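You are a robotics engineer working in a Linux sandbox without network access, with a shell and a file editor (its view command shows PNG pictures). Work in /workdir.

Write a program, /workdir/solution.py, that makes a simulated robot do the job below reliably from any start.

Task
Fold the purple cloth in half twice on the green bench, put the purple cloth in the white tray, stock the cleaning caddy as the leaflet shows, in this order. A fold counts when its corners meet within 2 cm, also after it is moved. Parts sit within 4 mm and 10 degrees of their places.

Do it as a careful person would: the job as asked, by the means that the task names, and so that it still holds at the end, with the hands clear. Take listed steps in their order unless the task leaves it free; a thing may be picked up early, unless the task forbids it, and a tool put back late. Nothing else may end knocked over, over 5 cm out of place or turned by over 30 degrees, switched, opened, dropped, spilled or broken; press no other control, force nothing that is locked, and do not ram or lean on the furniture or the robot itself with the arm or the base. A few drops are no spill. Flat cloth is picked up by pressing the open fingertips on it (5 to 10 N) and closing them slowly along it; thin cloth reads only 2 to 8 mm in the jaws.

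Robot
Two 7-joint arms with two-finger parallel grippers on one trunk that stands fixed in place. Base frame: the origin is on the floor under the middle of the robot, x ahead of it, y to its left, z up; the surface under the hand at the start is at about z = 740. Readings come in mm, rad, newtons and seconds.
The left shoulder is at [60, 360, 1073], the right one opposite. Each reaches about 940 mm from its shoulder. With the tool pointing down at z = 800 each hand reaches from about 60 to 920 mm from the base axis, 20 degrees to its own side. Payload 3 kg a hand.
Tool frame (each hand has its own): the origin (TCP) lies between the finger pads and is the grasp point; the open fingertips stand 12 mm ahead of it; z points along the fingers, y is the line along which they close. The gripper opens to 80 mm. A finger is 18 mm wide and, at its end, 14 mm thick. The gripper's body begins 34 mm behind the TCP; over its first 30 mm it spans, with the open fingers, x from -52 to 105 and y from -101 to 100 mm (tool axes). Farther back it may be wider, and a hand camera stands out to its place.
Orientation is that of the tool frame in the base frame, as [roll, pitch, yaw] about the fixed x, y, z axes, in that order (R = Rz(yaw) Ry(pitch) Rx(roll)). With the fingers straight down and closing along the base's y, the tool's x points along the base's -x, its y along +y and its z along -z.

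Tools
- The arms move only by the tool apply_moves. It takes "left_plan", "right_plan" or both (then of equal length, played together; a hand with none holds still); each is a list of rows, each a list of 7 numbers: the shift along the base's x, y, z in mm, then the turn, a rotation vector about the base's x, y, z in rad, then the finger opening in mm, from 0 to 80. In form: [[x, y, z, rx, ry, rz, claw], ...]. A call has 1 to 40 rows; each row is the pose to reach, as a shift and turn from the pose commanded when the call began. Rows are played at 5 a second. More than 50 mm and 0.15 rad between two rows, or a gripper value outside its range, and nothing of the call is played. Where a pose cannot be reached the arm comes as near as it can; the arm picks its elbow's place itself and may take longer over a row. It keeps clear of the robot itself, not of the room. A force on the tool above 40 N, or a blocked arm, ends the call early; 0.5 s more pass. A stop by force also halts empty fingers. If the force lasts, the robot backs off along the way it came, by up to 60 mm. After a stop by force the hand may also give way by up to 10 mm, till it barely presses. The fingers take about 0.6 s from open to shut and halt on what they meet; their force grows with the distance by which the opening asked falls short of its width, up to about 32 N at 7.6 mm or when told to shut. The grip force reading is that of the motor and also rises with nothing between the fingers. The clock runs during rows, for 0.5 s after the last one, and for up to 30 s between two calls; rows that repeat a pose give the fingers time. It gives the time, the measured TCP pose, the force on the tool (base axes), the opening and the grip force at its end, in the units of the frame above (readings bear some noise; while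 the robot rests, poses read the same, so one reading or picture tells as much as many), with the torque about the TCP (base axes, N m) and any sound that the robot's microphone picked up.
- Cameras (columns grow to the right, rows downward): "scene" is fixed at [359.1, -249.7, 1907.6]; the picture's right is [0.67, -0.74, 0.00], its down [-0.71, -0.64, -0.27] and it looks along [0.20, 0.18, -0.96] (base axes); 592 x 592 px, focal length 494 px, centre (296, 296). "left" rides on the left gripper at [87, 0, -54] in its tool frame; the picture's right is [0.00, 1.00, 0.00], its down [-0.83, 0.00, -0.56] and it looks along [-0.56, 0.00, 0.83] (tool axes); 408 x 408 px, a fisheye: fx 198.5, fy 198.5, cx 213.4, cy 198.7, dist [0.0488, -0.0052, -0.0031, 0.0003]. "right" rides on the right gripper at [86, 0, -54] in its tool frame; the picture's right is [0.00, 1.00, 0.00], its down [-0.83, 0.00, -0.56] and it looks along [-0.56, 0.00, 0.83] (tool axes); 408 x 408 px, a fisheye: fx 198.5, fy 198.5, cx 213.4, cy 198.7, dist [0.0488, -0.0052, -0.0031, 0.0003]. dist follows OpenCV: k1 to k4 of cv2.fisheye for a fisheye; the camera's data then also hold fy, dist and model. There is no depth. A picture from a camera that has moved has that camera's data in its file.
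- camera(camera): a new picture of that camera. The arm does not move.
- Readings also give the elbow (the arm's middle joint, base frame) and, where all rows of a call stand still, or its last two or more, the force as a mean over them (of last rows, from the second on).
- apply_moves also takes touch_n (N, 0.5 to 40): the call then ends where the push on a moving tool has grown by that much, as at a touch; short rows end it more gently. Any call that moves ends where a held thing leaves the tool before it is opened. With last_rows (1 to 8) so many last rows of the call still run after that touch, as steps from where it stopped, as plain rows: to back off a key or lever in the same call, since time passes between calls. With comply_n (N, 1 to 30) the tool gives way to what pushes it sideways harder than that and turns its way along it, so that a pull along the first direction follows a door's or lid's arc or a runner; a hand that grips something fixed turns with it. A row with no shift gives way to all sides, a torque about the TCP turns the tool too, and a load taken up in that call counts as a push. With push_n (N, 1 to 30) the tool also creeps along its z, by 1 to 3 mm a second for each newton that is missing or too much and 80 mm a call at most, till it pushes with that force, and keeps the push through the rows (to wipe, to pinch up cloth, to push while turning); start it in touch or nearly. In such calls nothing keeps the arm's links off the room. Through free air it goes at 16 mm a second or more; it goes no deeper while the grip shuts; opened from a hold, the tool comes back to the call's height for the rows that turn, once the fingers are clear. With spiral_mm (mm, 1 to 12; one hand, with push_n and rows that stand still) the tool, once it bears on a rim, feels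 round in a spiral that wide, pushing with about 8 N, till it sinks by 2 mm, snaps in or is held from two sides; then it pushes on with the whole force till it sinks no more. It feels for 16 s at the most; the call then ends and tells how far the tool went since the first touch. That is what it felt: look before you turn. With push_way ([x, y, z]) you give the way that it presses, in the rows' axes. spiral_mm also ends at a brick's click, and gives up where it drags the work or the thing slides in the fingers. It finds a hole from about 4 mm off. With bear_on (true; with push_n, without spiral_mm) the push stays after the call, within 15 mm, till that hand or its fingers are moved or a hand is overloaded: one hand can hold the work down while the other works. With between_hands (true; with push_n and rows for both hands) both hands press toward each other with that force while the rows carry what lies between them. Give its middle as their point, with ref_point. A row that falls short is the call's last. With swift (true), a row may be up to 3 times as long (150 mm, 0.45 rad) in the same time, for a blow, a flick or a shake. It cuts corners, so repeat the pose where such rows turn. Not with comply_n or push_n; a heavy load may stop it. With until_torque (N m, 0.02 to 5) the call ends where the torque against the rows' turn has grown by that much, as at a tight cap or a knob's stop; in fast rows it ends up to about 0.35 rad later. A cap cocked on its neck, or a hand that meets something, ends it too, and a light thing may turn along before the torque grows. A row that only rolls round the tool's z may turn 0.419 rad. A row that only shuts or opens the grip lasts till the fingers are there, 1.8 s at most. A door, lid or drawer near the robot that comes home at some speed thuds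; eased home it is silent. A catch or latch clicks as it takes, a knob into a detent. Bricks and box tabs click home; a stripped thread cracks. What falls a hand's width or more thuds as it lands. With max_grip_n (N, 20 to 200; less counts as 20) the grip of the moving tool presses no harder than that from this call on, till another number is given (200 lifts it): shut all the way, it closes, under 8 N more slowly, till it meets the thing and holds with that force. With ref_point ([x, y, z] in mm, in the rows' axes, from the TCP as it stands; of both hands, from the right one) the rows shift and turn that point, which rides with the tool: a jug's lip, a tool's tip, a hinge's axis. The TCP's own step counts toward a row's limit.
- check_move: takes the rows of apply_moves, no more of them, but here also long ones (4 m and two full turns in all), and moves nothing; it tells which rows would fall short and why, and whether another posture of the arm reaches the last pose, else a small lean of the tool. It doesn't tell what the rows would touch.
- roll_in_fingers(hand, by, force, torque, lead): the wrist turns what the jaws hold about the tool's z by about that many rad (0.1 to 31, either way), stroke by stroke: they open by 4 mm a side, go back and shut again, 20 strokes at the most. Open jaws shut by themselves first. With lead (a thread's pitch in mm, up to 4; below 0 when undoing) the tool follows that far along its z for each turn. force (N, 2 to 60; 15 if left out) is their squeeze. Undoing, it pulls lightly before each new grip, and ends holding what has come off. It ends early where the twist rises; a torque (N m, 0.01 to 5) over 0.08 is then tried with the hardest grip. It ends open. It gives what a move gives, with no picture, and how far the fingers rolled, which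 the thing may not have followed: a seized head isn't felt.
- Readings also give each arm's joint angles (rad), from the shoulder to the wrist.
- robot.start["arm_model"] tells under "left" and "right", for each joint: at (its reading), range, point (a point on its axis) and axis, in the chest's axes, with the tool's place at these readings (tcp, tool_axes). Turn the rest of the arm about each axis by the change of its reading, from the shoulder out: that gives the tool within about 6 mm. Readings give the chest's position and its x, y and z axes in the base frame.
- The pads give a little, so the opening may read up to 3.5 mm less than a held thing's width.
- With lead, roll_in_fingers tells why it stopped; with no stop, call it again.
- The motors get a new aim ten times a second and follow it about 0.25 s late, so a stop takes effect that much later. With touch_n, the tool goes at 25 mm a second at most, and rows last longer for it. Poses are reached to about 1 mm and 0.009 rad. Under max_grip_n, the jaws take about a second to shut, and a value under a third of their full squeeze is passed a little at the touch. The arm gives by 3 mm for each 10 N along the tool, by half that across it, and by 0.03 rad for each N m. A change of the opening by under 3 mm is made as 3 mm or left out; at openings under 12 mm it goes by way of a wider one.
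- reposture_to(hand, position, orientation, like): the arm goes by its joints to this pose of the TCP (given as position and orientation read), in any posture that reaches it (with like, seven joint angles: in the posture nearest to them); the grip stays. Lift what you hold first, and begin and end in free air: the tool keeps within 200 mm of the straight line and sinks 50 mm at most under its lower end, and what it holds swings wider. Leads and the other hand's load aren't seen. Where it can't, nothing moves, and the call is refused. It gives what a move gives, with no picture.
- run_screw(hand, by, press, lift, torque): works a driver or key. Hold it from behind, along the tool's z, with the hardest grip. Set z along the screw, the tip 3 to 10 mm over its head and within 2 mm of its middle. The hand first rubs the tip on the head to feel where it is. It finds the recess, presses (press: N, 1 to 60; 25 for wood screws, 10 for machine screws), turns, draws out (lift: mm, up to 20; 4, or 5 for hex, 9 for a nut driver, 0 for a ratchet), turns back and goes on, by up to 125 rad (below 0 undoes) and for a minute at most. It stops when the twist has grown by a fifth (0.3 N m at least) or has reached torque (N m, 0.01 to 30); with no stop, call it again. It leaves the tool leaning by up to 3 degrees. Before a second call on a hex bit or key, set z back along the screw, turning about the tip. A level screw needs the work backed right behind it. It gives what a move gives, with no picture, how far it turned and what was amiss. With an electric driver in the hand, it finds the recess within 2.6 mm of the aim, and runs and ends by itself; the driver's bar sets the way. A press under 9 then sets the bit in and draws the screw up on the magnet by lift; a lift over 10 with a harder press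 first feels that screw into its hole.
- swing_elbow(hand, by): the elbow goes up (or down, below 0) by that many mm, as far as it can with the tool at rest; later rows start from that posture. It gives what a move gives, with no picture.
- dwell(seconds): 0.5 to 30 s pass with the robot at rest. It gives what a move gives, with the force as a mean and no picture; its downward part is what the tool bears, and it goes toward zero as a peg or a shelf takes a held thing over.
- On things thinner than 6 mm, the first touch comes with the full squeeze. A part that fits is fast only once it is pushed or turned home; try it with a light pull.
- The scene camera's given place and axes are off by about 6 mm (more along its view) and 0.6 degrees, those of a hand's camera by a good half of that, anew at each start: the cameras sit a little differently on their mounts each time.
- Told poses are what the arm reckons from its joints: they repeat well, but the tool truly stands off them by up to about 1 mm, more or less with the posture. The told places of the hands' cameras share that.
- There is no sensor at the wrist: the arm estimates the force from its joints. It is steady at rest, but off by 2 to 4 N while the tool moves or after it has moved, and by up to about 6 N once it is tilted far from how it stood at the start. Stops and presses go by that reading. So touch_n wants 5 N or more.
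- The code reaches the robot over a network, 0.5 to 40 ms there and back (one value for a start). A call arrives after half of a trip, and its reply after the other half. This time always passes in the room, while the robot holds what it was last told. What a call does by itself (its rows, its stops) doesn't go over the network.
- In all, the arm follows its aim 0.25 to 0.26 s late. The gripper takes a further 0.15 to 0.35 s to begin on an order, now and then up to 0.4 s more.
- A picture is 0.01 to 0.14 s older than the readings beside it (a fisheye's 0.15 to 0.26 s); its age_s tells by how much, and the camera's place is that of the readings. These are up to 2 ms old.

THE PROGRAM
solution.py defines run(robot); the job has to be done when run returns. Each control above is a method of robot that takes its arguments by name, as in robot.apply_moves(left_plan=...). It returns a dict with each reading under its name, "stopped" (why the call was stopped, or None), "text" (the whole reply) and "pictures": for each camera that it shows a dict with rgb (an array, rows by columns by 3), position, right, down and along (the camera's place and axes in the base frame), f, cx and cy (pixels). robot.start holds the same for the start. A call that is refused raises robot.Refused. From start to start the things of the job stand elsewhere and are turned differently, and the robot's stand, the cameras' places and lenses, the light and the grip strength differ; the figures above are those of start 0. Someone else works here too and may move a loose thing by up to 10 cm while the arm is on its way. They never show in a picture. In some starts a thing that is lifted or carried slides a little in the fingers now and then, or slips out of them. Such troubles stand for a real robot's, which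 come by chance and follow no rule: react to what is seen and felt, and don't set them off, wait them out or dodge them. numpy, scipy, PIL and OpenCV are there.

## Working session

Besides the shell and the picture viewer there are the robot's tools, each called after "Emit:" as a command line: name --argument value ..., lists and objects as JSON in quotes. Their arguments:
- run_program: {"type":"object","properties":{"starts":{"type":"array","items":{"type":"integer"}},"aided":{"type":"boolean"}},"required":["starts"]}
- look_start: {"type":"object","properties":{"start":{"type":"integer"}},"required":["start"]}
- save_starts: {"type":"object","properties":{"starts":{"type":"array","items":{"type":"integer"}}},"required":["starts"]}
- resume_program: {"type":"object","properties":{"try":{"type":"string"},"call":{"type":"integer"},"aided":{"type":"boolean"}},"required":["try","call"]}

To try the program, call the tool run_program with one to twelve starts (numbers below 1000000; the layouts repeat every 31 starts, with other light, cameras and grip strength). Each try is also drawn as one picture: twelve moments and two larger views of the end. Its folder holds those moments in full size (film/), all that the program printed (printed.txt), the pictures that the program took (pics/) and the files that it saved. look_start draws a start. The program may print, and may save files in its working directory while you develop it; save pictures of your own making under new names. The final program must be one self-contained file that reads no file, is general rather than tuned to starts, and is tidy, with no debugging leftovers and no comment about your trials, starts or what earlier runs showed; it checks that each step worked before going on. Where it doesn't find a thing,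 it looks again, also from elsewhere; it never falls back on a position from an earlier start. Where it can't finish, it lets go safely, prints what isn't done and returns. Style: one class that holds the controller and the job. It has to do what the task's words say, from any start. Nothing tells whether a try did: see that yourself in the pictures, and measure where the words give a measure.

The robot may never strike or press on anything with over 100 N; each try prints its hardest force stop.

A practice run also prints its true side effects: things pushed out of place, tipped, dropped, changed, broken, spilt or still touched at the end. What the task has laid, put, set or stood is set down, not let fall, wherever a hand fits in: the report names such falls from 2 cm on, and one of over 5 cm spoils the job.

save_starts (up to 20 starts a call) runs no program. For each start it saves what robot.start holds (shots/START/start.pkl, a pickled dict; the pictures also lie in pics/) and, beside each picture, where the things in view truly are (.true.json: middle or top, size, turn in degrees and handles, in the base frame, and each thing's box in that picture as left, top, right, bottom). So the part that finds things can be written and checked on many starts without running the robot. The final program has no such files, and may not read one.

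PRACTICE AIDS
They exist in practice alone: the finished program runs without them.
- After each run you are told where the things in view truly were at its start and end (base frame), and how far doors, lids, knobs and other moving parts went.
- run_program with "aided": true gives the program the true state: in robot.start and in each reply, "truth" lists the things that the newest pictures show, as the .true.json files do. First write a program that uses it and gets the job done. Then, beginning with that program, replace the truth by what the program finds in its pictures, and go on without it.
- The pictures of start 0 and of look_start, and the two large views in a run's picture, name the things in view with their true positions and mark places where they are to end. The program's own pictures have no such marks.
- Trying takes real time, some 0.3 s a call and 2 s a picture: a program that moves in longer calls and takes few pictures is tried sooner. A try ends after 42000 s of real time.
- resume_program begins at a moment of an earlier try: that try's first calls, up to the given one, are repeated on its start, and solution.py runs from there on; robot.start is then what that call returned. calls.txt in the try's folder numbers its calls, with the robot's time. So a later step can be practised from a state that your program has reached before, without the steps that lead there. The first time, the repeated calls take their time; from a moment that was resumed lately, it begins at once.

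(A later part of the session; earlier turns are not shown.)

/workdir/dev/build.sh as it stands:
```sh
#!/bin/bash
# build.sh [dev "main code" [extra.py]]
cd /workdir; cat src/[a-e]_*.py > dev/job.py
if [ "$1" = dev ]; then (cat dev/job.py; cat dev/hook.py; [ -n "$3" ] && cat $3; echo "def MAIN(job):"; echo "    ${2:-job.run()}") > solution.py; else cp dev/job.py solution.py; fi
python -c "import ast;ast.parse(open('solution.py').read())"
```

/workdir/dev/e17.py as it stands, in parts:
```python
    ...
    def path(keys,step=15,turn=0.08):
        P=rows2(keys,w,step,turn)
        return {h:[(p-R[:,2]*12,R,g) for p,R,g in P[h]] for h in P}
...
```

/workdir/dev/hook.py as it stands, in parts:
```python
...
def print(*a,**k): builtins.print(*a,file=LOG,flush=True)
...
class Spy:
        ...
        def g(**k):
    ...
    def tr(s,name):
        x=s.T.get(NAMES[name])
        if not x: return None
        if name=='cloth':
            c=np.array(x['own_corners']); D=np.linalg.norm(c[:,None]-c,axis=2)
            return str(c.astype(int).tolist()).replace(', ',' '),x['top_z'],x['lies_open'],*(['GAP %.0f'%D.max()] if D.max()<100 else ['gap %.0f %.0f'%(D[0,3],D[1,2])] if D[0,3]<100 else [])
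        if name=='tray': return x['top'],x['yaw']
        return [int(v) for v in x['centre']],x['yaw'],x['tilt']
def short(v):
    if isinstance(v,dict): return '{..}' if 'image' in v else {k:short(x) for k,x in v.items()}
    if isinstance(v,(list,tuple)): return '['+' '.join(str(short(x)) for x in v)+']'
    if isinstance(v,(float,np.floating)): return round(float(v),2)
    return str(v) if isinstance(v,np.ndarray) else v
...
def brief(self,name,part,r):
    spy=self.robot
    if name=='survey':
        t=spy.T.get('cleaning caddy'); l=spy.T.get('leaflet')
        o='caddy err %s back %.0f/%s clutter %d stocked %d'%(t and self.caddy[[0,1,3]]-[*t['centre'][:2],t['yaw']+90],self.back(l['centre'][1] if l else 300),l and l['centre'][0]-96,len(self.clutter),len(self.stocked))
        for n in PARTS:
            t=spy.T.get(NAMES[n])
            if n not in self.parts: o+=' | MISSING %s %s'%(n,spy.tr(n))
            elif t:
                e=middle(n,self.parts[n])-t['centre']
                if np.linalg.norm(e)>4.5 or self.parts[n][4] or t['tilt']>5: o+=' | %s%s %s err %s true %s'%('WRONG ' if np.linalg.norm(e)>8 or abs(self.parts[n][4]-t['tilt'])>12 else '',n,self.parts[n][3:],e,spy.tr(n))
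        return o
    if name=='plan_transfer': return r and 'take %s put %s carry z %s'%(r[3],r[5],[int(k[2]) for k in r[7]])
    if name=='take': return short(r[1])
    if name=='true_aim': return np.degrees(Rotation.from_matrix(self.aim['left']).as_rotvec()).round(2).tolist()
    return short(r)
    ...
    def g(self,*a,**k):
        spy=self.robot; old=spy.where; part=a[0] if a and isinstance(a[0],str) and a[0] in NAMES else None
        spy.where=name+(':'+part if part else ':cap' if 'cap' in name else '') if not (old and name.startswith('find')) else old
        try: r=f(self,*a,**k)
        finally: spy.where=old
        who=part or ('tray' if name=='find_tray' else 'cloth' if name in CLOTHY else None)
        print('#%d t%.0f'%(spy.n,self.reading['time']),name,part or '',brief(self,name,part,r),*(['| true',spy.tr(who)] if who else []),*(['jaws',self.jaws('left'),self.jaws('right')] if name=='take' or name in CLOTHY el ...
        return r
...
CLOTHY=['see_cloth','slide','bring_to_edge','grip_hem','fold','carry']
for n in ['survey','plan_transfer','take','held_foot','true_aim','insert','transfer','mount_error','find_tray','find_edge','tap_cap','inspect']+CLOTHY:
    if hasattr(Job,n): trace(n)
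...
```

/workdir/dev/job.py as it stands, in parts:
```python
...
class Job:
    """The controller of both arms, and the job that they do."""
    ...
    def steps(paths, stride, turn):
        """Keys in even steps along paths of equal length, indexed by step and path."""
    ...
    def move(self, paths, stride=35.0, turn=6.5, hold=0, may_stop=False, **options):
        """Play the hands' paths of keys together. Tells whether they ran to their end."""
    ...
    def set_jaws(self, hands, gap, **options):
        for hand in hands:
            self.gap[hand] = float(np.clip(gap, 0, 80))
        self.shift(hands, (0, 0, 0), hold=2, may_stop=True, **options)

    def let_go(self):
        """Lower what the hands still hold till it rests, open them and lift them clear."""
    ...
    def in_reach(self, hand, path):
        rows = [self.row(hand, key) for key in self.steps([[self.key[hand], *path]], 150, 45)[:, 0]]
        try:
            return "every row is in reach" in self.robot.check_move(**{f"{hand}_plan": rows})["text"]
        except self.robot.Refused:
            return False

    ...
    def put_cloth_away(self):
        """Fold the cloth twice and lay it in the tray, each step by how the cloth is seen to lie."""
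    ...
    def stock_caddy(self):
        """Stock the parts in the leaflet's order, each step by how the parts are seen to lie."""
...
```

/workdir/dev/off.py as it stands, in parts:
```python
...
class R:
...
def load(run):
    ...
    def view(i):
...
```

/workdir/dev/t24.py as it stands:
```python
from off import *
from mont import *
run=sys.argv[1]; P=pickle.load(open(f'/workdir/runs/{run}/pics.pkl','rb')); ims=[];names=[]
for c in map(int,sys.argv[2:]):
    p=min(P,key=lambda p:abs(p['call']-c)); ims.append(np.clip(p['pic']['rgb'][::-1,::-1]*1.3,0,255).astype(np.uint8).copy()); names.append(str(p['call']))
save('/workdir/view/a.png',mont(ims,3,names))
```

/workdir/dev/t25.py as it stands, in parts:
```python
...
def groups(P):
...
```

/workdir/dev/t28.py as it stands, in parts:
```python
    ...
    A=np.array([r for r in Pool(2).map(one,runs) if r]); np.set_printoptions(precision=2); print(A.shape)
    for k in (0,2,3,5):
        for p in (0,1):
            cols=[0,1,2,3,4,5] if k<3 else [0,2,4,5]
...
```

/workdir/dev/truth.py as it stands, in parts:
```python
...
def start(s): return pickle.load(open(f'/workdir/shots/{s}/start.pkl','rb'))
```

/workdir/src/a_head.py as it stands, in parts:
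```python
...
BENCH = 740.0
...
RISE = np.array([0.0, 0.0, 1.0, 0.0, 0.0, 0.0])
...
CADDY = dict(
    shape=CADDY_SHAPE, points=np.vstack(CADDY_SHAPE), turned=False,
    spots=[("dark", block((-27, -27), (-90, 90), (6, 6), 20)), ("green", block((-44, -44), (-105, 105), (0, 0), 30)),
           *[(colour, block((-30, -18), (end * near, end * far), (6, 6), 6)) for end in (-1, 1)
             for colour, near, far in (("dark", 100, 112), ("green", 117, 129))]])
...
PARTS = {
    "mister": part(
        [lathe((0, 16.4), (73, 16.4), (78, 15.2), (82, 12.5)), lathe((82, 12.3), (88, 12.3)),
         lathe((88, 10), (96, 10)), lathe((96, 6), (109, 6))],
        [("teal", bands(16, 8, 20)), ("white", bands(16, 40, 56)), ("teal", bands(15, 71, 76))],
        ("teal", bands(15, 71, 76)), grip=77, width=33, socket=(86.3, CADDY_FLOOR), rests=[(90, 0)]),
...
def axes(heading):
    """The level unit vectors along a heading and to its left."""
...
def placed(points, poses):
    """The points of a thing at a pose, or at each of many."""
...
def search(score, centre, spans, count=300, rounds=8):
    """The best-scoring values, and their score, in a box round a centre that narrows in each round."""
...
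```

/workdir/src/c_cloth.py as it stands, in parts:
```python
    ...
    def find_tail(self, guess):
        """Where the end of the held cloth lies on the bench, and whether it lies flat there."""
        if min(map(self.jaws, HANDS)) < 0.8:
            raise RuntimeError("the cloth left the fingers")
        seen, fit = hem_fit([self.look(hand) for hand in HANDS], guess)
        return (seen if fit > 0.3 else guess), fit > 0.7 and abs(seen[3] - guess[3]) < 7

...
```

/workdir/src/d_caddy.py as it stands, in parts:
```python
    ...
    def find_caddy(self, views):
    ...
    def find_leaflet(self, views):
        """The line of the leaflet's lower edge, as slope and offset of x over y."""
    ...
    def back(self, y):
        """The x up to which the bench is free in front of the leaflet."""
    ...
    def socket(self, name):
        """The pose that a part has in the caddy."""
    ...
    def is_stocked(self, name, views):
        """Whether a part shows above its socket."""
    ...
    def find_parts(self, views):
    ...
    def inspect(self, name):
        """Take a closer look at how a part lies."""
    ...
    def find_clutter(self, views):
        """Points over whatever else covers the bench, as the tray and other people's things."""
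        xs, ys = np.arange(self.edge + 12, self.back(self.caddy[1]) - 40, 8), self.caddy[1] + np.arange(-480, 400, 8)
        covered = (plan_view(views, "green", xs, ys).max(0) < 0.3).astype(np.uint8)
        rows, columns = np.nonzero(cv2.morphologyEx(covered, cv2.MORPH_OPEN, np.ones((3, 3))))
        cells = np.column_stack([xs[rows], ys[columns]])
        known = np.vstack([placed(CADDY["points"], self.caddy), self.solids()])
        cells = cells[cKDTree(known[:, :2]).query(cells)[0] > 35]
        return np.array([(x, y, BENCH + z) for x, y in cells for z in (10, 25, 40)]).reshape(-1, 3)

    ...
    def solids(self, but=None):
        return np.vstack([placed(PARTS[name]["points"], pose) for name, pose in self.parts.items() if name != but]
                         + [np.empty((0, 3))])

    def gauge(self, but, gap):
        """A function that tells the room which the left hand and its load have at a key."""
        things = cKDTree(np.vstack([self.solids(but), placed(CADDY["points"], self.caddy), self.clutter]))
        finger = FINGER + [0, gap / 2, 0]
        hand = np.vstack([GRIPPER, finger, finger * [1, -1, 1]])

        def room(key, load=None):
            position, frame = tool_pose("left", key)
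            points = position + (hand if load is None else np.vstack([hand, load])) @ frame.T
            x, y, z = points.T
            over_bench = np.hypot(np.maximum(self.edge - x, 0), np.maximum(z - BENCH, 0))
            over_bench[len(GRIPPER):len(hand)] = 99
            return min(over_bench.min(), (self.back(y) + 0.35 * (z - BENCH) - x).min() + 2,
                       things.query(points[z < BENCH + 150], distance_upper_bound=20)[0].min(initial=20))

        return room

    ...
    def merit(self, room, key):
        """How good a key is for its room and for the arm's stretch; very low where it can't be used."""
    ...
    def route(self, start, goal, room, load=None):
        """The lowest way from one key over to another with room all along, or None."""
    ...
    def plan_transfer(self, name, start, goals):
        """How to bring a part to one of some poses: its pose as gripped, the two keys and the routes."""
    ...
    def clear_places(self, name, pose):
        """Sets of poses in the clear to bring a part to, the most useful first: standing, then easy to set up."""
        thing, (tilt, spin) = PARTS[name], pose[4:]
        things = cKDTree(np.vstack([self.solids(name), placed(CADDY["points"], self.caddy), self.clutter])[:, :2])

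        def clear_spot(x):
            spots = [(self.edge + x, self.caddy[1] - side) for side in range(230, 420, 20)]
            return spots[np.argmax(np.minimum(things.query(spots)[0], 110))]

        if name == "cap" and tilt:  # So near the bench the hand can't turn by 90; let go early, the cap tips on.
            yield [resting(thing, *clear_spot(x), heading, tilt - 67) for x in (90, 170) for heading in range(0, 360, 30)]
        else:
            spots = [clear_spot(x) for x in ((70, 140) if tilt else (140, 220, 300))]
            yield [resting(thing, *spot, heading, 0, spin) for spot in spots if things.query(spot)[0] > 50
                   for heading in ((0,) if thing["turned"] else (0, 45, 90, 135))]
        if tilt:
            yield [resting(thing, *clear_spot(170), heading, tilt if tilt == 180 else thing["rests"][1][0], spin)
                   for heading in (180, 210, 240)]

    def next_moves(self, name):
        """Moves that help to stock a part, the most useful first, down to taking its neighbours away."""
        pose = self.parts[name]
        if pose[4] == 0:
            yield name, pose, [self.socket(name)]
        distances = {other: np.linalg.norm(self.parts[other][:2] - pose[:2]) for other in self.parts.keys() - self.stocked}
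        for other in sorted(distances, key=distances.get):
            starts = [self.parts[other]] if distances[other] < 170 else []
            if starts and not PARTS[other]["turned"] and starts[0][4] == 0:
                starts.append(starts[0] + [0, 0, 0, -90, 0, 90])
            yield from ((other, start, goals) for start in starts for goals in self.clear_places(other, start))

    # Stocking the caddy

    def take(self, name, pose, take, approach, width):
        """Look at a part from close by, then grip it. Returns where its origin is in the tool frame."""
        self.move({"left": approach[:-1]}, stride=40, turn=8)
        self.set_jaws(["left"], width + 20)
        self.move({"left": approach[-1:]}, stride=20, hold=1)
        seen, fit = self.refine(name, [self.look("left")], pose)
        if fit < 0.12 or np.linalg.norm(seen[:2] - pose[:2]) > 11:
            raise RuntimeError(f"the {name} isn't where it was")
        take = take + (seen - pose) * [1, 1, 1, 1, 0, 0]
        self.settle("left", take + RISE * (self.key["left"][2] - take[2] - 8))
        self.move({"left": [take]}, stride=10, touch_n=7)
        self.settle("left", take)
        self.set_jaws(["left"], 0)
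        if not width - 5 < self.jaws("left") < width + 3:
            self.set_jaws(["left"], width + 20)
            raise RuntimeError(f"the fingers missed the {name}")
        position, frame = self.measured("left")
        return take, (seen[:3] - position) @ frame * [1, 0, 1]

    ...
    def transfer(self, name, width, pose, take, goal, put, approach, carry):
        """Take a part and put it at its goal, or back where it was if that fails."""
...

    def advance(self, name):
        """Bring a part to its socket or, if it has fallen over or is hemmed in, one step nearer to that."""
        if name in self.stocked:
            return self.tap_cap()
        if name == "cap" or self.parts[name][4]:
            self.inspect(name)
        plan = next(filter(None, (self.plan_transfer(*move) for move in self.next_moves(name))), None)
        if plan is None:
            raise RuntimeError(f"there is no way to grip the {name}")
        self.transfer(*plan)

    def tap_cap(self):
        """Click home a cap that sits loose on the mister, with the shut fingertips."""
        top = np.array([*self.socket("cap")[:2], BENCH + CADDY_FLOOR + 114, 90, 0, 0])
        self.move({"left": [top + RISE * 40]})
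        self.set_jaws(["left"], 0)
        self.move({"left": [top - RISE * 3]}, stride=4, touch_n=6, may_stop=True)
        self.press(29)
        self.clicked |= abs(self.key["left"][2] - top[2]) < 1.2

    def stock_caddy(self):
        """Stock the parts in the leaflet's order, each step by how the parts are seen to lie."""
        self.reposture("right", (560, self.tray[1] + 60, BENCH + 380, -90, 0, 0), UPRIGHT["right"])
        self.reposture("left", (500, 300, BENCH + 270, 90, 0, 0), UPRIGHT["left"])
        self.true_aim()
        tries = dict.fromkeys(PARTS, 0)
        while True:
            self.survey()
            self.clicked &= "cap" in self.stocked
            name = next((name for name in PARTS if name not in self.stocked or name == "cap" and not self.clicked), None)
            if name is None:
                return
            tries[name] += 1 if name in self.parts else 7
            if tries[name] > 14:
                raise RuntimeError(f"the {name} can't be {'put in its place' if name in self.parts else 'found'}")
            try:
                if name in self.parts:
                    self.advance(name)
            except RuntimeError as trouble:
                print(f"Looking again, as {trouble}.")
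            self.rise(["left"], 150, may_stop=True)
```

```bash
cd /workdir && sed -i 's/\*\* -POW/** -4/' src/a_head.py && python - <<'E'
p='/workdir/src/c_cloth.py'; s=open(p).read()
s=s.replace("return (seen if fit > 0.3 else guess), fit > 0.7 and","return (seen if fit > 0.55 else guess), fit > 1.25 and")
open(p,'w').write(s)
E
bash dev/build.sh; sed -i 's/for k in (0,2,3,5)/for k in (1,4)/; s/for p in (0,1):/for p in (1,):/' dev/t28.py; (cd dev; python t28.py 068 056); awk '/#218 /{f=1} f' runs/068_start26/log.txt | cut -c1-230 | head -14; cd dev; python t24.py 068_start26 233 235 237 239 241 243
```

```text
(19, 6, 2, 6)
1 1 min [ -1.97 -11.72  -3.94  -2.11   0.84 -27.28] med [ 0.44  1.73 -0.12 -0.21  0.98 -5.92] max [ 2.81 24.95  2.71  4.19  1.07  8.09]
4 1 min [ -1.09 -10.22   1.55  -4.47] med [ 0.28 -0.75  1.74  1.17] max [5.9  1.49 1.83 5.29]
   #218 t384 ['stopped in row 3 (left hand): the held thing left the tool'] ('l', [832.7, 327.8, 891.7], [2.0, 0.6, 2.2], 0.0)
Looking again, as a move ended early: stopped in row 3 (left hand): the held thing left the tool; the commanded pose is now the measured one.
#233 t400 survey  caddy err [ 0.  -0.6 -0.2] back 923/921.0 clutter 2232 stocked 2 | blower [82.2 79.   0. ] err [ 0.4 -0.  -0.2] true ([837, 403, 765], -3.0, 78)
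#239 t410 inspect blower None | true ([837, 403, 765], -3.0, 78)
#239 t410 plan_transfer blower None | true ([837, 403, 765], -3.0, 78)
#239 t410 plan_transfer blower None | true ([837, 403, 765], -3.0, 78)
Looking again, as there is no way to grip the blower.
#250 t424 survey  caddy err [ 0.1 -1.2 -0.2] back 923/921.0 clutter 2232 stocked 2 | blower [81.7 79.   0. ] err [ 0.4 -0.6 -0.2] true ([837, 403, 765], -3.0, 78)
#256 t435 inspect blower None | true ([837, 403, 765], -3.0, 78)
#256 t435 plan_transfer blower None | true ([837, 403, 765], -3.0, 78)
#256 t435 plan_transfer blower None | true ([837, 403, 765], -3.0, 78)
Looking again, as there is no way to grip the blower.
#267 t448 survey  caddy err [ 0.2 -1.1 -0.3] back 923/921.0 clutter 2244 stocked 2 | blower [81.8 79.   0. ] err [ 0.7 -0.7 -0.2] true ([837, 403, 765], -3.0, 78)
#273 t458 inspect blower None | true ([837, 403, 765], -3.0, 78)
```

View /workdir/view/a.png

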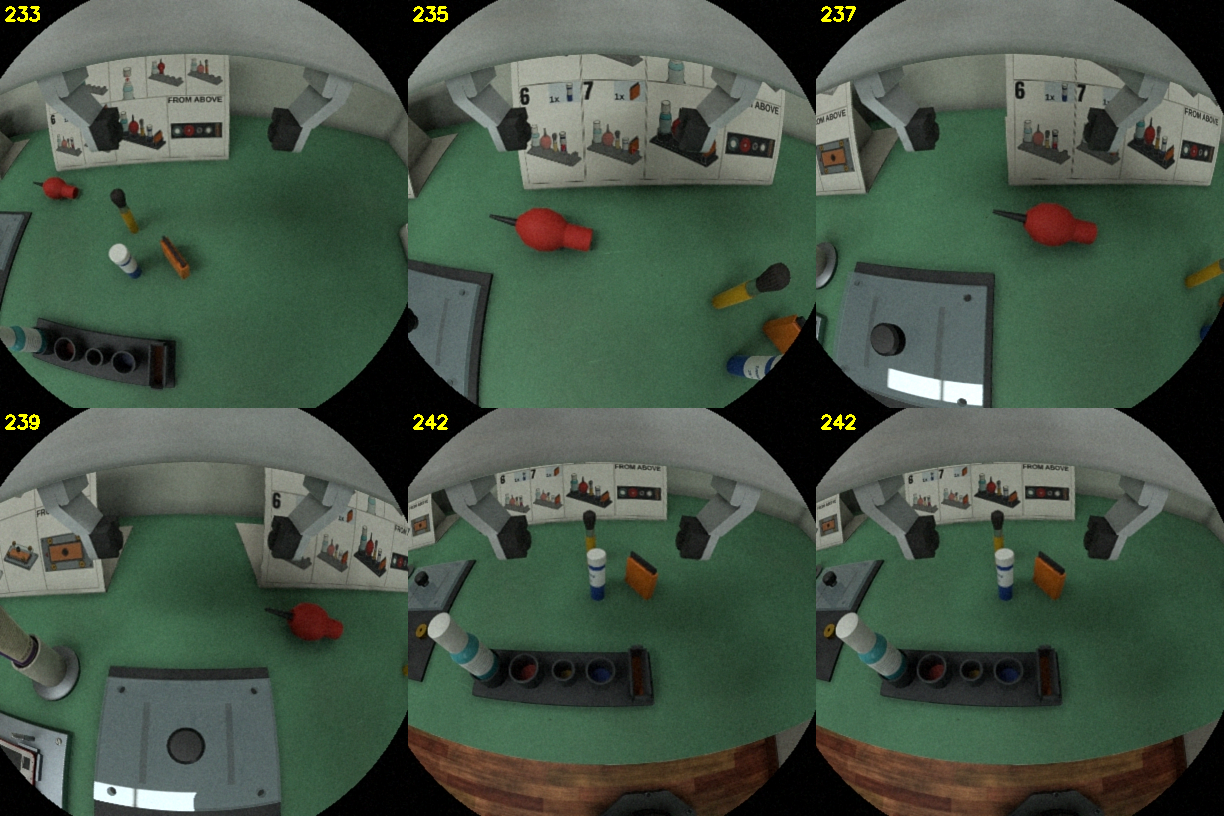

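```bash
cd /workdir && cat > dev/t29.py <<'E'
import re,glob,sys,os
for d in sorted(x for a in sys.argv[1:] for x in glob.glob(f'runs/{a}_start*')):
    if not os.path.exists(d+'/log.txt'): continue
    L=open(d+'/log.txt').read().split('\n')
    for i,l in enumerate(L):
        if 'left the tool' in l and l.startswith('   #'):
            t=next((m for m in L[i::-1] if ' take ' in m and 'plan' not in m),None); p=next((m for m in L[i::-1] if 'plan_transfer' in m and 'put' in m),None)
            if not t or not p: continue
            name=t.split(' take ')[1].split(' [')[0]
            nxt=next((m for m in L[i:] if ('plan_transfer '+name) in m),'')
            print(os.path.basename(d)[:3]+'/'+d.split('start')[1],name,'from',t.split('true (')[1].split(']')[0]+']','at',l.split("('l', ")[1].split(']')[0]+']','put',p.split('put [')[1].split()[:2],'->',nxt.split('true ')[-1])
E
python dev/t29.py '04[0-9]' '05[0-6]' 068
```

```text
049/5 mister from [812, 376, 795] at [811.6, 376.4, 878.9] put ['548.', '423.6'] -> ([841, 373, 794], 107.0, 0)
049/5 mister from [841, 373, 795] at [840.2, 373.1, 889.9] put ['548.1', '423.4'] -> ([850, 460, 757], -55.0, 90)
049/5 mister from [850, 461, 757] at [867.0, 473.3, 825.0] put ['614.', '87.1'] -> ([851, 462, 756], -56.0, 90)
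051/11 cap from [803, 181, 753] at [802.2, 182.3, 849.1] put ['600.', '7.3'] -> 
055/0 squeegee from [726, 233, 771] at [677.1, 181.4, 832.2] put ['547.6', '193.1'] -> ([699, 199, 771], -24.0, 0)
056/13 squeegee from [645, 162, 771] at [614.8, 78.0, 820.4] put ['586.5', '8.3'] -> ([645, 90, 746], 83.0, 90)
056/13 squeegee from [728, 42, 746] at [730.1, 66.7, 781.7] put ['527.2', '7.8'] -> ([727, 46, 746], 88.0, 90)
056/16 swab tube from [827, 456, 781] at [826.4, 457.5, 871.2] put ['548.9', '288.1'] -> ([828, 459, 781], -143.0, 0)
056/16 swab tube from [829, 458, 781] at [555.7, 290.7, 891.6] put ['548.9', '288.1'] -> ([604, 357, 752], 167.0, 89)
056/19 swab tube from [704, 423, 781] at [703.4, 423.2, 871.9] put ['547.6', '187.5'] -> ([704, 421, 781], -24.0, 0)
056/19 swab tube from [704, 422, 781] at [547.1, 185.2, 892.2] put ['548.', '188.'] -> ([792, 295, 752], 35.0, 89)
056/19 swab tube from [792, 295, 752] at [616.4, 7.5, 795.1] put ['617.', '7.8'] -> ([615, 4, 751], -122.0, 89)
056/23 squeegee from [713, 207, 771] at [713.1, 205.0, 831.9] put ['546.8', '143.2'] -> ([701, 210, 771], -91.0, 0)
056/5 squeegee from [588, 107, 771] at [576.8, 144.4, 817.3] put ['547.1', '242.7'] -> ([551, 141, 746], 142.0, 90)
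056/5 squeegee from [588, 107, 771] at [588.6, 128.0, 834.1] put ['618.5', '106.7'] -> ([576, 115, 746], 124.0, 90)
056/5 squeegee from [588, 107, 771] at [593.5, 122.6, 820.6] put ['618.5', '106.7'] -> ([583, 117, 746], 122.0, 90)
068/24 mister from [812, 348, 795] at [810.6, 347.5, 885.8] put ['546.3', '374.'] -> ([815, 344, 794], -153.0, 0)
068/24 swab tube from [712, 373, 781] at [679.5, 290.1, 891.3] put ['547.4', '238.2'] -> ([757, 354, 752], 114.0, 89)
068/24 swab tube from [757, 354, 751] at [637.6, 94.9, 791.8] put ['618.', '57.4'] -> ([651, 138, 752], -1.0, 89)
068/25 mister from [735, 186, 795] at [605.6, 260.3, 872.2] put ['547.', '424.6'] -> ([660, 229, 794], 61.0, 0)
068/25 squeegee from [791, 332, 771] at [642.5, 234.9, 852.5] put ['547.', '243.4'] -> ([668, 234, 771], 34.0, 0)
068/26 blower from [832, 327, 799] at [832.7, 327.8, 891.7] put ['546.9', '270.3'] -> ([837, 403, 765], -3.0, 78)
```

```bash
cd /workdir && python - <<'E'
p='src/d_caddy.py'; s=open(p).read()
old=s[s.index("    def next_moves(self, name):"):s.index("    # Stocking the caddy")]
new='''    def plan_move(self, name, to_socket):
        """The most useful transfer of a part that can be made: to its socket, else into the clear."""
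        pose = self.parts[name]
        moves = [(pose, [self.socket(name)])] if to_socket and pose[4] == 0 else []
        turned = [pose + [0, 0, 0, -90, 0, 90]] if not PARTS[name]["turned"] and pose[4] == 0 else []
        moves += [(start, goals) for start in [pose, *turned] for goals in self.clear_places(name, start)]
        return next(filter(None, (self.plan_transfer(name, *move) for move in moves)), None)

    def plan_rake(self, name):
        """How to draw a fallen part out of a tight spot: the route, the key behind or on it, and the stroke."""
        points = placed(PARTS[name]["points"], self.parts[name])
        things, room = cKDTree(self.obstacles(name)[:, :2]), self.gauge(name, 0)

        def clearance(shift):
            x, y, _ = (points + shift).T
            return min(things.query(np.column_stack([x, y]))[0].min(), x.min() - self.edge, (self.back(y) - x).min())

        way = max((axes(heading)[0] for heading in range(0, 360, 30)),
                  key=lambda way: sum(min(clearance(way * far), 70) for far in (15, 40, 70, 100)))
        middle, stroke = (points.min(0) + points.max(0)) / 2, np.append(way * 90, [0, 0, 0])
        for behind in (16 + np.max((middle - points) @ way), 8, 0):
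            spot = middle - behind * way
            spot[2] = points[np.linalg.norm((points - spot)[:, :2], axis=1) < 12, 2].max(initial=BENCH + 4) + 6
            keys = [np.array([*spot, heading, 0, lean])
                    for heading in range(-135, 225, 15) for lean in (0, -12, 12, -22, 22, 35, 47)]
            merits = [self.merit(room, key) + self.merit(room, key + stroke / 2) for key in keys]
            for key in [keys[i] for i in np.argsort(merits)[::-1][:8] if np.isfinite(merits[i])]:
                approach = self.route(self.key["left"], key + RISE * 45, self.gauge(None, 0))
                if approach and self.in_reach("left", [*approach, key, key + stroke]):
                    return approach, key, stroke
        return None

'''
s=s.replace(old,new)
s=s.replace('''    def gauge(self, but, gap):
        """A function that tells the room which the left hand and its load have at a key."""
        things = cKDTree(np.vstack([self.solids(but), placed(CADDY["points"], self.caddy), self.clutter]))
''','''    def obstacles(self, but):
        return np.vstack([self.solids(but), self.clutter])

    def gauge(self, but, gap):
        """A function that tells the room which the left hand and its load have at a key."""
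        things = cKDTree(self.obstacles(but))
''')
s=s.replace('''        return np.vstack([placed(PARTS[name]["points"], pose) for name, pose in self.parts.items() if name != but]
                         + [np.empty((0, 3))])
''','''        return np.vstack([placed(PARTS[name]["points"], pose) for name, pose in self.parts.items() if name != but]
                         + [placed(CADDY["points"], self.caddy)])
''')
s=s.replace('''        known = np.vstack([placed(CADDY["points"], self.caddy), self.solids()])
        cells = cells[cKDTree(known[:, :2]).query(cells)[0] > 35]''','''        cells = cells[cKDTree(self.solids()[:, :2]).query(cells)[0] > 35]''')
s=s.replace('''        things = cKDTree(np.vstack([self.solids(name), placed(CADDY["points"], self.caddy), self.clutter])[:, :2])
''','''        things = cKDTree(self.obstacles(name)[:, :2])
''')
old=s[s.index("    def advance(self, name):"):s.index("    def tap_cap(self):")]
new='''    def rake(self, approach, key, stroke):
        """Set the shut fingertips behind or on a part and draw it along the bench."""
        self.set_jaws(["left"], 0)
        self.move({"left": approach}, stride=35)
        self.move({"left": [key + RISE * 8]}, stride=8, touch_n=6, may_stop=True)
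        self.move({"left": [key - RISE * 10]}, stride=2.5, touch_n=6, may_stop=True)
        self.move({"left": [self.key["left"] + stroke]}, stride=5, push_n=4, push_way=[0, 0, -1], may_stop=True)

    def advance(self, name):
        """Bring a part to its socket or, if it has fallen over or is hemmed in, one step nearer to that.

        Tells whether there was a way to do so.
        """
        if name == "cap" or self.parts[name][4]:
            self.inspect(name)
        distances = {other: np.linalg.norm(self.parts[other][:2] - self.parts[name][:2])
                     for other in self.parts.keys() - self.stocked}
        for other in sorted((other for other in distances if distances[other] < 170), key=distances.get):
            if plan := self.plan_move(other, other == name):
                self.transfer(*plan)
                return True
            if plan := self.parts[other][4] and self.plan_rake(other):
                self.rake(*plan)
                return True
        return False

'''
s=s.replace(old,new)
old=s[s.index("            tries[name] += 1 if name in self.parts else 7"):s.index("            except RuntimeError as trouble:\n                print(f\"Looking")]
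new='''            if tries[name] >= 16:
                raise RuntimeError(f"the {name} can't be {'put in its place' if name in self.parts else 'found'}")
            tries[name] += 1
            try:
                if name in self.stocked:
                    self.tap_cap()
                elif name not in self.parts or not self.advance(name):
                    tries[name] += 5
'''
s=s.replace(old,new)
s=s.replace('''        self.set_jaws(["left"], 0)
        self.move({"left": [top - RISE * 3]}''','''        self.set_jaws(["left"], 0)
        self.move({"left": [top - RISE * 3]}''')
open(p,'w').write(s)
p='dev/hook.py'; s=open(p).read()
s=s.replace("'tap_cap','inspect']","'tap_cap','inspect','plan_rake','rake']")
s=s.replace("    if name=='take': return short(r[1])","    if name=='take': return short(r[1])\n    if name=='plan_rake': return r and short(r[1:])")
open(p,'w').write(s)
E
bash dev/build.sh; python --version; cat > dev/t30.py <<'E'
from off import *
from t25 import groups
run,call,name=sys.argv[1],int(sys.argv[2]),sys.argv[3]
j,P,view=load(run); g=min(groups(P),key=lambda g:abs(P[g[-1]]['call']-call)); views=[view(i) for i in g]
j.edge=447.; j.caddy=j.find_caddy(views[:2]); j.stocked={n for n in PARTS if j.is_stocked(n,views[:2])}; j.leaflet=j.find_leaflet(views); j.find_parts(views); j.clutter=j.find_clutter(views)
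j.key['left']=np.array([700,j.caddy[1],890,90,0,0.]); print(j.stocked,j.parts[name]); t=time.time()
p=j.plan_move(name,True); print(p and (p[3],p[5]),time.time()-t); t=time.time(); print(j.plan_rake(name),time.time()-t)
E
cd dev; python t30.py 068_start26 233 blower; python t30.py 056_start16 297 'swab tube'
```

```text
Python 3.13.15
{'mister', 'cap'} [840.3 439.6 772.1  81.9  79.    0. ]
None 0.01175832748413086
([array([700. , 237.4, 890. ,  90. ,   0. ,   0. ]), array([700. , 237.4, 890. ,  90. ,   0. ,   0. ]), array([784.9, 350.3, 842.5,  97.5,   0. ,  -6. ]), array([810.8, 463.2, 795. , 105. ,   0. , -12. ]), array([869.7, 463.2, 795. , 105. ,   0. , -12. ])], array([869.7, 463.2, 750. , 105. ,   0. , -12. ]), array([-45. , -77.9,   0. ,   0. ,   0. ,   0. ])) 0.09705018997192383
{'cap', 'blower', 'mister', 'brush'} [828.6 459.4 806.    0.    0.    0. ]
(array([829.5, 461.7, 794.3, 157.5,   0. , -12. ]), array([548.2, 287.7, 802.3, 157.5,   0. , -12. ])) 0.7199325561523438
([array([700. , 337.7, 890. ,  90. ,   0. ,   0. ]), array([700. , 337.7, 890. ,  90. ,   0. ,   0. ]), array([778. , 398.6, 842.5,  90. ,   0. ,  -6. ]), array([802.4, 459.4, 840. ,  90. ,   0. , -12. ]), array([856. , 459.4, 840. ,  90. ,   0. , -12. ])], array([856. , 459.4, 750. ,  90. ,   0. , -12. ]), array([-90.,   0.,   0.,   0.,   0.,   0.])) 0.12219500541687012
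```

```bash
cd /workdir && cat > dev/x8.py <<'E'
_move=Job.move; _transfer=Job.transfer; D=dict(armed=None,done=set(),rng=None,NEAR=130)
def tf(self,name,width,pose,take,goal,put,approach,carry):
    D['armed']=(name,width) if name not in D['done'] and np.allclose(goal[:3],self.socket(name)[:3]) else None
    return _transfer(self,name,width,pose,take,goal,put,approach,carry)
def mv(self,paths,**k):
    if D['armed'] and k.get('stride')==25 and len(paths.get('left',[]))==4:
        name,width=D['armed']; D['armed']=None; D['done'].add(name)
        st=self.steps([[self.key['left'],*paths['left']]],25,6.5)[:,0]; far=np.linalg.norm(st[:,:2]-st[-1,:2],axis=1)
        cut=int(np.argmax(far<D['rng'].uniform(10,D['NEAR'])+25))
        _move(self,{'left':list(st[:cut+1])},stride=26,turn=7); self.gap['left']=width+8
        _move(self,{'left':list(st[cut:cut+4])},stride=26,turn=7,hold=3,may_stop=True)
        print('DROP',name,'at',st[cut][:3]-[*self.caddy[:2],0]); raise RuntimeError('dropped')
    return _move(self,paths,**k)
Job.transfer=tf; Job.move=mv
def X(job,near=130):
    D['NEAR']=near; D['rng']=np.random.default_rng(int(abs(job.robot.start['left_position'][0]*1000)+near))
    job.put_cloth_away()
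    for _ in range(4):
        try: job.stock_caddy(); print('The folded'); return
        except RuntimeError as e:
            name=next(n for n in PARTS if n not in job.stocked or n=='cap' and not job.clicked); job.let_go()
            print('FAILED',name,e,job.robot.tr(name),job.caddy[:2])
            if name=='mister': return
            del PARTS[name]
E
cat > dev/dr.py <<'E'
import re,glob,sys,os
for d in sorted(glob.glob(f'/workdir/runs/{sys.argv[1]}_start*')):
    L=open(d+'/log.txt').read().split('\n'); print('==',os.path.basename(d),re.findall(r'GAP \d+','\n'.join(L))[-1:],next((l[:22] for l in L if l.startswith('END')),''))
    I=[i for i,l in enumerate(L) if l.startswith('DROP')]+[len(L)]
    for a,b in zip(I,I[1:]):
        name=L[a][5:].split(' at ')[0]; seg=L[a:b]; sv=[l for l in seg if ' survey ' in l]
        land=next((l.split('true ')[-1] for l in seg if re.search(r' (inspect|plan_transfer) '+name,l)),'in?')
        ev=''.join('R' if ' rake ' in l else 'T' if ' transfer ' in l else 'x' if l.startswith('Looking') else 'M' if 'MISSING '+name in l else 'W' if 'WRONG '+name in l else 'F' if l.startswith('FAILED') else '' for l in seg[2:])
        if len(sys.argv)<3 or ev not in('T','TT','','Tx','TTx'): print(' ',sv and sv[0].split()[0],name,re.sub(' +',' ',L[a].split(' at ')[1]),land,ev,*[l[7:] for l in seg if l.startswith('FAILED')])
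    for l in L:
        if 'Error' in l: print(l[:200])
E
bash dev/build.sh dev "X(job)" dev/x8.py
```

```text
(no output)
```

Emit:
run_program --starts '[11,29,30,1,2,3]' --aided true

```text
start 11: the program ran to its end; ended at 1778 s after 1156 calls; force stops 1, the hardest at 40 N; side effects: none; picture: runs/069_start11/film.png
truly, at the start (base frame, mm): purple cloth middle [682.0, -113.0, 741.0], its own corners [[472.0, 28.0, 741.0], [539.0, -321.0, 741.0], [889.0, -250.0, 741.0], [824.0, 90.0, 741.0]], 100% lying open; green bench top [797.0, 283.0, 740.0], turned -90.0 degrees; tray top [710.0, -454.0, 744.0], turned -90.0 degrees; teal mister middle [857.0, 351.0, 794.0], turned -15.0 degrees; red dust blower middle [684.0, 366.0, 799.0], turned -172.0 degrees; yellow lens brush middle [776.0, 346.0, 792.0], turned -84.0 degrees; blue swab tube middle [723.0, 139.0, 781.0], turned 155.0 degrees; orange squeegee middle [777.0, 239.0, 771.0], turned -95.0 degrees; white mister cap middle [804.0, 181.0, 753.0], turned 14.0 degrees; brass thumb nut middle [547.0, 658.0, 753.0], turned -90.0 degrees; brass thumb nut middle [547.0, 578.0, 753.0], turned -90.0 degrees; brass thumb nut middle [599.0, 618.0, 753.0], turned -90.0 degrees; white tray middle [710.0, -454.0, 755.0], turned -90.0 degrees; brass thumb nut middle [599.0, 538.0, 753.0], turned -90.0 degrees; clamp rest middle [652.0, 598.0, 746.0], turned -90.0 degrees; red frame middle [637.0, 833.0, 756.0], turned 180.0 degrees
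truly, at the end (base frame, mm): purple cloth middle [699.0, -451.0, 748.0], its own corners [[609.0, -376.0, 750.0], [609.0, -372.0, 745.0], [605.0, -375.0, 746.0], [608.0, -372.0, 748.0]], 26% lying open; green bench top [797.0, 283.0, 740.0], turned -90.0 degrees; tray top [710.0, -454.0, 744.0], turned -90.0 degrees; teal mister middle [548.0, 374.0, 802.0], turned 149.0 degrees; red dust blower middle [604.0, 270.0, 764.0], turned -107.0 degrees; yellow lens brush middle [649.0, 241.0, 749.0], turned 89.0 degrees; blue swab tube middle [582.0, 213.0, 770.0], turned 79.0 degrees; orange squeegee middle [544.0, 194.0, 779.0], turned 90.0 degrees; white mister cap middle [548.0, 374.0, 849.0], turned -30.0 degrees; cleaning caddy middle [546.0, 288.0, 757.0], turned -91.0 degrees; leaflet middle [1004.0, 226.0, 873.0], turned -91.0 degrees; white tray middle [710.0, -454.0, 755.0], turned -90.0 degrees

start 29: the program ran to its end; ended at 887 s after 526 calls; force stops 1, the hardest at 40 N; side effects: none; picture: runs/069_start29/film.png
truly, at the start (base frame, mm): purple cloth middle [676.0, -104.0, 741.0], its own corners [[485.0, 61.0, 741.0], [509.0, -293.0, 741.0], [865.0, -264.0, 741.0], [841.0, 81.0, 741.0]], 100% lying open; green bench top [797.0, 233.0, 740.0], turned -90.0 degrees; tray top [727.0, -497.0, 744.0], turned -96.0 degrees; teal mister middle [780.0, 172.0, 794.0], turned -4.0 degrees; red dust blower middle [698.0, 312.0, 799.0], turned -141.0 degrees; yellow lens brush middle [730.0, 240.0, 792.0], turned -128.0 degrees; blue swab tube middle [693.0, 193.0, 781.0], turned 106.0 degrees; orange squeegee middle [646.0, 119.0, 771.0], turned -80.0 degrees; white mister cap middle [691.0, 400.0, 753.0], turned 94.0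 degrees; cleaning caddy middle [547.0, 238.0, 757.0], turned -90.0 degrees; brass thumb nut middle [599.0, 488.0, 753.0], turned -90.0 degrees; white tray middle [727.0, -497.0, 755.0], turned -96.0 degrees; leaflet middle [982.0, 263.0, 873.0], turned -85.0 degrees; brass thumb nut middle [547.0, 528.0, 753.0], turned -90.0 degrees
truly, at the end (base frame, mm): purple cloth middle [712.0, -502.0, 747.0], its own corners [[639.0, -410.0, 750.0], [640.0, -405.0, 745.0], [636.0, -407.0, 746.0], [639.0, -409.0, 748.0]], 27% lying open; green bench top [797.0, 233.0, 740.0], turned -90.0 degrees; tray top [727.0, -497.0, 744.0], turned -96.0 degrees; teal mister middle [516.0, 7.0, 794.0], turned -120.0 degrees; red dust blower middle [757.0, 290.0, 765.0], turned -117.0 degrees; yellow lens brush middle [822.0, 241.0, 749.0], turned -121.0 degrees; blue swab tube middle [709.0, 133.0, 752.0], turned -3.0 degrees; orange squeegee middle [646.0, 119.0, 771.0], turned -81.0 degrees; white mister cap middle [691.0, 400.0, 753.0], turned 94.0 degrees; cleaning caddy middle [547.0, 238.0, 757.0], turned -90.0 degrees; leaflet middle [982.0, 263.0, 873.0], turned -85.0 degrees; white tray middle [727.0, -497.0, 755.0], turned -96.0 degrees

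start 30: the program ran to its end; ended at 306 s after 163 calls; force stops 0; side effects: none; picture: runs/069_start30/film.png
truly, at the start (base frame, mm): purple cloth middle [691.0, -47.0, 741.0], its own corners [[478.0, 89.0, 741.0], [553.0, -258.0, 741.0], [901.0, -179.0, 741.0], [828.0, 159.0, 741.0]], 100% lying open; green bench top [797.0, 333.0, 740.0], turned -90.0 degrees; tray top [597.0, -398.0, 744.0], turned -94.0 degrees; teal mister middle [844.0, 350.0, 794.0], turned -128.0 degrees; red dust blower middle [742.0, 232.0, 799.0], turned 178.0 degrees; yellow lens brush middle [773.0, 387.0, 792.0], turned -111.0 degrees; blue swab tube middle [700.0, 448.0, 781.0], turned 133.0 degrees; orange squeegee middle [711.0, 344.0, 771.0], turned -60.0 degrees; white mister cap middle [812.0, 258.0, 753.0], turned -138.0 degrees; cleaning caddy middle [547.0, 338.0, 757.0], turned -90.0 degrees; brass thumb nut middle [599.0, 588.0, 753.0], turned -90.0 degrees; brass thumb nut middle [547.0, 628.0, 753.0], turned -90.0 degrees; white tray middle [597.0, -398.0, 755.0], turned -94.0 degrees; brass thumb nut middle [599.0, 668.0, 753.0], turned -90.0 degrees; clamp rest middle [652.0, 648.0, 746.0], turned -90.0 degrees; clear press plate middle [707.0, 648.0, 770.0], turned -90.0 degrees
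truly, at the end (base frame, mm): purple cloth middle [583.0, -397.0, 748.0], its own corners [[501.0, -310.0, 749.0], [499.0, -311.0, 745.0], [494.0, -321.0, 747.0], [500.0, -310.0, 747.0]], 26% lying open; green bench top [797.0, 333.0, 740.0], turned -90.0 degrees; tray top [597.0, -398.0, 744.0], turned -94.0 degrees; teal mister middle [661.0, 485.0, 757.0], turned -87.0 degrees; red dust blower middle [742.0, 232.0, 799.0], turned 178.0 degrees; yellow lens brush middle [773.0, 387.0, 792.0], turned -111.0 degrees; blue swab tube middle [702.0, 509.0, 781.0], turned 116.0 degrees; orange squeegee middle [711.0, 344.0, 771.0], turned -60.0 degrees; white mister cap middle [812.0, 258.0, 753.0], turned -138.0 degrees; cleaning caddy middle [547.0, 338.0, 757.0], turned -90.0 degrees; brass thumb nut middle [599.0, 588.0, 753.0], turned -90.0 degrees; brass thumb nut middle [547.0, 628.0, 753.0], turned -90.0 degrees; clear press plate middle [707.0, 648.0, 770.0], turned -90.0 degrees; clamp rest middle [652.0, 648.0, 746.0], turned -90.0 degrees; brass thumb nut middle [599.0, 668.0, 753.0], turned -90.0 degrees; brass thumb nut middle [547.0, 708.0, 753.0], turned -90.0 degrees

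start 1: the program ran to its end; ended at 1234 s after 815 calls; force stops 0; side effects: none; picture: runs/069_start1/film.png
truly, at the start (base frame, mm): purple cloth middle [678.0, -14.0, 741.0], its own corners [[467.0, 126.0, 741.0], [536.0, -223.0, 741.0], [886.0, -149.0, 741.0], [818.0, 190.0, 741.0]], 100% lying open; green bench top [797.0, 383.0, 740.0], turned -90.0 degrees; tray top [763.0, -391.0, 744.0], turned -97.0 degrees; teal mister middle [804.0, 503.0, 794.0], turned -7.0 degrees; red dust blower middle [670.0, 521.0, 799.0], turned -136.0 degrees; yellow lens brush middle [725.0, 378.0, 792.0], turned -126.0 degrees; blue swab tube middle [754.0, 447.0, 781.0], turned 32.0 degrees; orange squeegee middle [731.0, 326.0, 771.0], turned -104.0 degrees; white mister cap middle [639.0, 278.0, 753.0], turned -65.0 degrees; brass thumb nut middle [547.0, 678.0, 753.0], turned -90.0 degrees; brass thumb nut middle [547.0, 758.0, 753.0], turned -90.0 degrees; white tray middle [763.0, -391.0, 755.0], turned -97.0 degrees; brass thumb nut middle [599.0, 718.0, 753.0], turned -90.0 degrees; brass thumb nut middle [599.0, 638.0, 753.0], turned -90.0 degrees
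truly, at the end (base frame, mm): purple cloth middle [748.0, -392.0, 747.0], its own corners [[673.0, -299.0, 750.0], [675.0, -298.0, 745.0], [668.0, -303.0, 747.0], [671.0, -296.0, 748.0]], 26% lying open; green bench top [797.0, 383.0, 740.0], turned -90.0 degrees; tray top [763.0, -391.0, 744.0], turned -97.0 degrees; teal mister middle [548.0, 473.0, 802.0], turned -53.0 degrees; red dust blower middle [548.0, 420.0, 807.0], turned 76.0 degrees; yellow lens brush middle [565.0, 398.0, 756.0], turned 100.0 degrees; blue swab tube middle [547.0, 334.0, 789.0], turned -2.0 degrees; orange squeegee middle [547.0, 292.0, 779.0], turned -90.0 degrees; white mister cap middle [548.0, 473.0, 849.0], turned 79.0 degrees; cleaning caddy middle [547.0, 387.0, 757.0], turned -90.0 degrees; leaflet middle [1013.0, 229.0, 873.0], turned -91.0 degrees; white tray middle [763.0, -391.0, 755.0], turned -97.0 degrees

start 2: the program ran to its end; ended at 1648 s after 1080 calls; force stops 2, the hardest at 40 N; side effects: none; picture: runs/069_start2/film.png
truly, at the start (base frame, mm): purple cloth middle [682.0, -87.0, 741.0], its own corners [[470.0, 51.0, 741.0], [541.0, -297.0, 741.0], [890.0, -221.0, 741.0], [821.0, 118.0, 741.0]], 100% lying open; green bench top [797.0, 283.0, 740.0], turned -90.0 degrees; tray top [660.0, -500.0, 744.0], turned -87.0 degrees; teal mister middle [761.0, 252.0, 794.0], turned -40.0 degrees; red dust blower middle [834.0, 154.0, 799.0], turned 138.0 degrees; yellow lens brush middle [678.0, 347.0, 792.0], turned -127.0 degrees; blue swab tube middle [734.0, 146.0, 781.0], turned 132.0 degrees; orange squeegee middle [645.0, 241.0, 771.0], turned -56.0 degrees; white mister cap middle [857.0, 247.0, 753.0], turned 111.0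 degrees; cleaning caddy middle [547.0, 288.0, 757.0], turned -90.0 degrees; brass thumb nut middle [599.0, 538.0, 753.0], turned -90.0 degrees; white tray middle [660.0, -500.0, 755.0], turned -87.0 degrees; brass thumb nut middle [547.0, 578.0, 753.0], turned -90.0 degrees
truly, at the end (base frame, mm): purple cloth middle [648.0, -489.0, 749.0], its own corners [[560.0, -409.0, 750.0], [557.0, -413.0, 745.0], [555.0, -415.0, 746.0], [556.0, -411.0, 747.0]], 25% lying open; green bench top [797.0, 283.0, 740.0], turned -90.0 degrees; tray top [660.0, -500.0, 744.0], turned -87.0 degrees; teal mister middle [548.0, 374.0, 802.0], turned -40.0 degrees; red dust blower middle [546.0, 321.0, 807.0], turned 45.0 degrees; yellow lens brush middle [548.0, 276.0, 800.0], turned -149.0 degrees; blue swab tube middle [548.0, 236.0, 789.0], turned 128.0 degrees; orange squeegee middle [548.0, 194.0, 779.0], turned 90.0 degrees; white mister cap middle [548.0, 374.0, 849.0], turned -158.0 degrees; cleaning caddy middle [547.0, 288.0, 757.0], turned -90.0 degrees; leaflet middle [999.0, 311.0, 873.0], turned -92.0 degrees; white tray middle [660.0, -500.0, 755.0], turned -87.0 degrees

start 3: the program ran to its end; ended at 304 s after 164 calls; force stops 0; side effects: none; picture: runs/069_start3/film.png
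truly, at the start (base frame, mm): purple cloth middle [707.0, -37.0, 741.0], its own corners [[501.0, 110.0, 741.0], [558.0, -240.0, 741.0], [910.0, -180.0, 741.0], [855.0, 162.0, 741.0]], 100% lying open; green bench top [797.0, 333.0, 740.0], turned -90.0 degrees; tray top [715.0, -407.0, 744.0], turned -95.0 degrees; teal mister middle [766.0, 326.0, 794.0], turned 3.0 degrees; red dust blower middle [738.0, 485.0, 799.0], turned 119.0 degrees; yellow lens brush middle [784.0, 264.0, 792.0], turned -76.0 degrees; blue swab tube middle [721.0, 352.0, 781.0], turned 5.0 degrees; orange squeegee middle [656.0, 240.0, 771.0], turned -82.0 degrees; white mister cap middle [806.0, 519.0, 753.0], turned 105.0 degrees; cleaning caddy middle [547.0, 338.0, 757.0], turned -90.0 degrees; brass thumb nut middle [599.0, 588.0, 753.0], turned -90.0 degrees; white tray middle [715.0, -407.0, 755.0], turned -95.0 degrees; brass thumb nut middle [547.0, 628.0, 753.0], turned -90.0 degrees
truly, at the end (base frame, mm): purple cloth middle [703.0, -405.0, 748.0], its own corners [[622.0, -318.0, 751.0], [623.0, -317.0, 745.0], [618.0, -322.0, 747.0], [621.0, -316.0, 747.0]], 26% lying open; green bench top [797.0, 333.0, 740.0], turned -90.0 degrees; tray top [715.0, -407.0, 744.0], turned -95.0 degrees; teal mister middle [659.0, 421.0, 756.0], turned -107.0 degrees; red dust blower middle [738.0, 485.0, 799.0], turned 119.0 degrees; yellow lens brush middle [784.0, 264.0, 792.0], turned -76.0 degrees; blue swab tube middle [721.0, 352.0, 781.0], turned 5.0 degrees; orange squeegee middle [656.0, 240.0, 771.0], turned -82.0 degrees; white mister cap middle [806.0, 519.0, 753.0], turned 105.0 degrees; cleaning caddy middle [547.0, 338.0, 757.0], turned -90.0 degrees; brass thumb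 nut middle [599.0, 588.0, 753.0], turned -90.0 degrees; brass thumb nut middle [547.0, 628.0, 753.0], turned -90.0 degrees; clear press plate middle [707.0, 648.0, 770.0], turned -90.0 degrees; clamp rest middle [652.0, 648.0, 746.0], turned -90.0 degrees; leaflet middle [1003.0, 294.0, 873.0], turned -89.0 degrees; white tray middle [715.0, -407.0, 755.0], turned -95.0 degrees
```

```bash
cd /workdir && python dev/dr.py 069
```

```text
== 069_start1 ['GAP 9'] END t1234 real 1524 {'
  #148 mister [ 64.6 93.6 900. ] ([574, 589, 757], -107.0, 90) RRTT
  #273 cap [ 55.3 -30.6 860. ] ([624, 360, 753], -80.0, 90) WTWTWTWTT
  #495 blower [ 99.6 37.2 880. ] ([777, 516, 765], -35.0, 78) TTT
  #621 brush [ 44.1 -8.9 860. ] ([565, 398, 756], 100.0, 88) F brush the brush can't be put in its place ([565, 398, 756], 100.0, 88) [547.1 387.1]
  #720 swab tube [ 62.1 -18.5 840.8] ([614, 369, 781], 19.0, 0) T
  #781 squeegee [ 82.1 -128.3 820.4] ([627, 258, 771], -95.0, 0) T
== 069_start11 ['GAP 6'] END t1778 real 2030 {'
  #142 mister [ 45.8 84.6 940. ] ([648, 403, 757], -71.0, 90) RRTTT
  #303 cap [ 45.8 14.5 863.2] ([605, 177, 753], 66.0, 90) WTWTxTTxT
  #592 blower [ -9.7 -54.9 880. ] in? MMMFxRRxTT blower the blower can't be found ([538, 233, 833], 57.0, 0) [546.8 288.6]
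  #849 brush [ 14.9 -101.9 860. ] in? MMMF brush the brush can't be found ([602, 224, 774], 2.0, 58) [543.1 289.1]
  #945 swab tube [ 70.7 -90.9 840.4] in? MMMMF swab tube the swab tube can't be found ([576, 216, 772], 81.0, 54) [546.  288.6]
  #1051 squeegee [ 69. -80.6 820.8] ([657, 157, 746], 37.0, 90) TTT
== 069_start2 ['GAP 9'] END t1648 real 1892 {'
  #152 mister [107. 25.2 860. ] ([655, 313, 794], -40.0, 0) T
  #219 cap [ 86.2 9.2 872. ] ([632, 306, 753], 104.0, 0) xWRRWRRRWRRWRRWRRWRRWTTxTxTxTT
  #753 brush [ 88.4 37.2 880. ] ([634, 323, 793], -127.0, 0) T
  #814 swab tube [ 19.4 -59. 841.8] ([732, 147, 781], 127.0, 0) xT
  #872 squeegee [ 26.4 -80.6 821.1] ([536, 135, 749], 131.0, 99) WRRTTWRRRTTT
== 069_start29 ['GAP 7'] END t887 real 1243 {'m
  #148 mister [ 48. 14.2 900. ] ([681, 259, 757], -85.0, 90) RRRRRRRRRRRRRRRRRRRRRRRRRRxxxTTF mister the mister can't be put in its place ([516, 7, 794], -120.0, 0) [546.9 237.2]
== 069_start3 ['GAP 7'] END t304 real 655 {'mi
  #147 mister [ 22. 76.6 900. ] ([659, 418, 757], -107.0, 90) xF mister a move ended early: a pose was out of reach ([659, 421, 756], -107.0, 90) [547.3 337.8]
== 069_start30 ['GAP 13'] END t306 real 658 {'mi
  #148 mister [ 38. 59.1 880. ] ([664, 396, 757], -90.0, 90) RRRF mister a move ended early: a pose was out of reach ([661, 485, 757], -87.0, 90) [547.1 337.3]
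```

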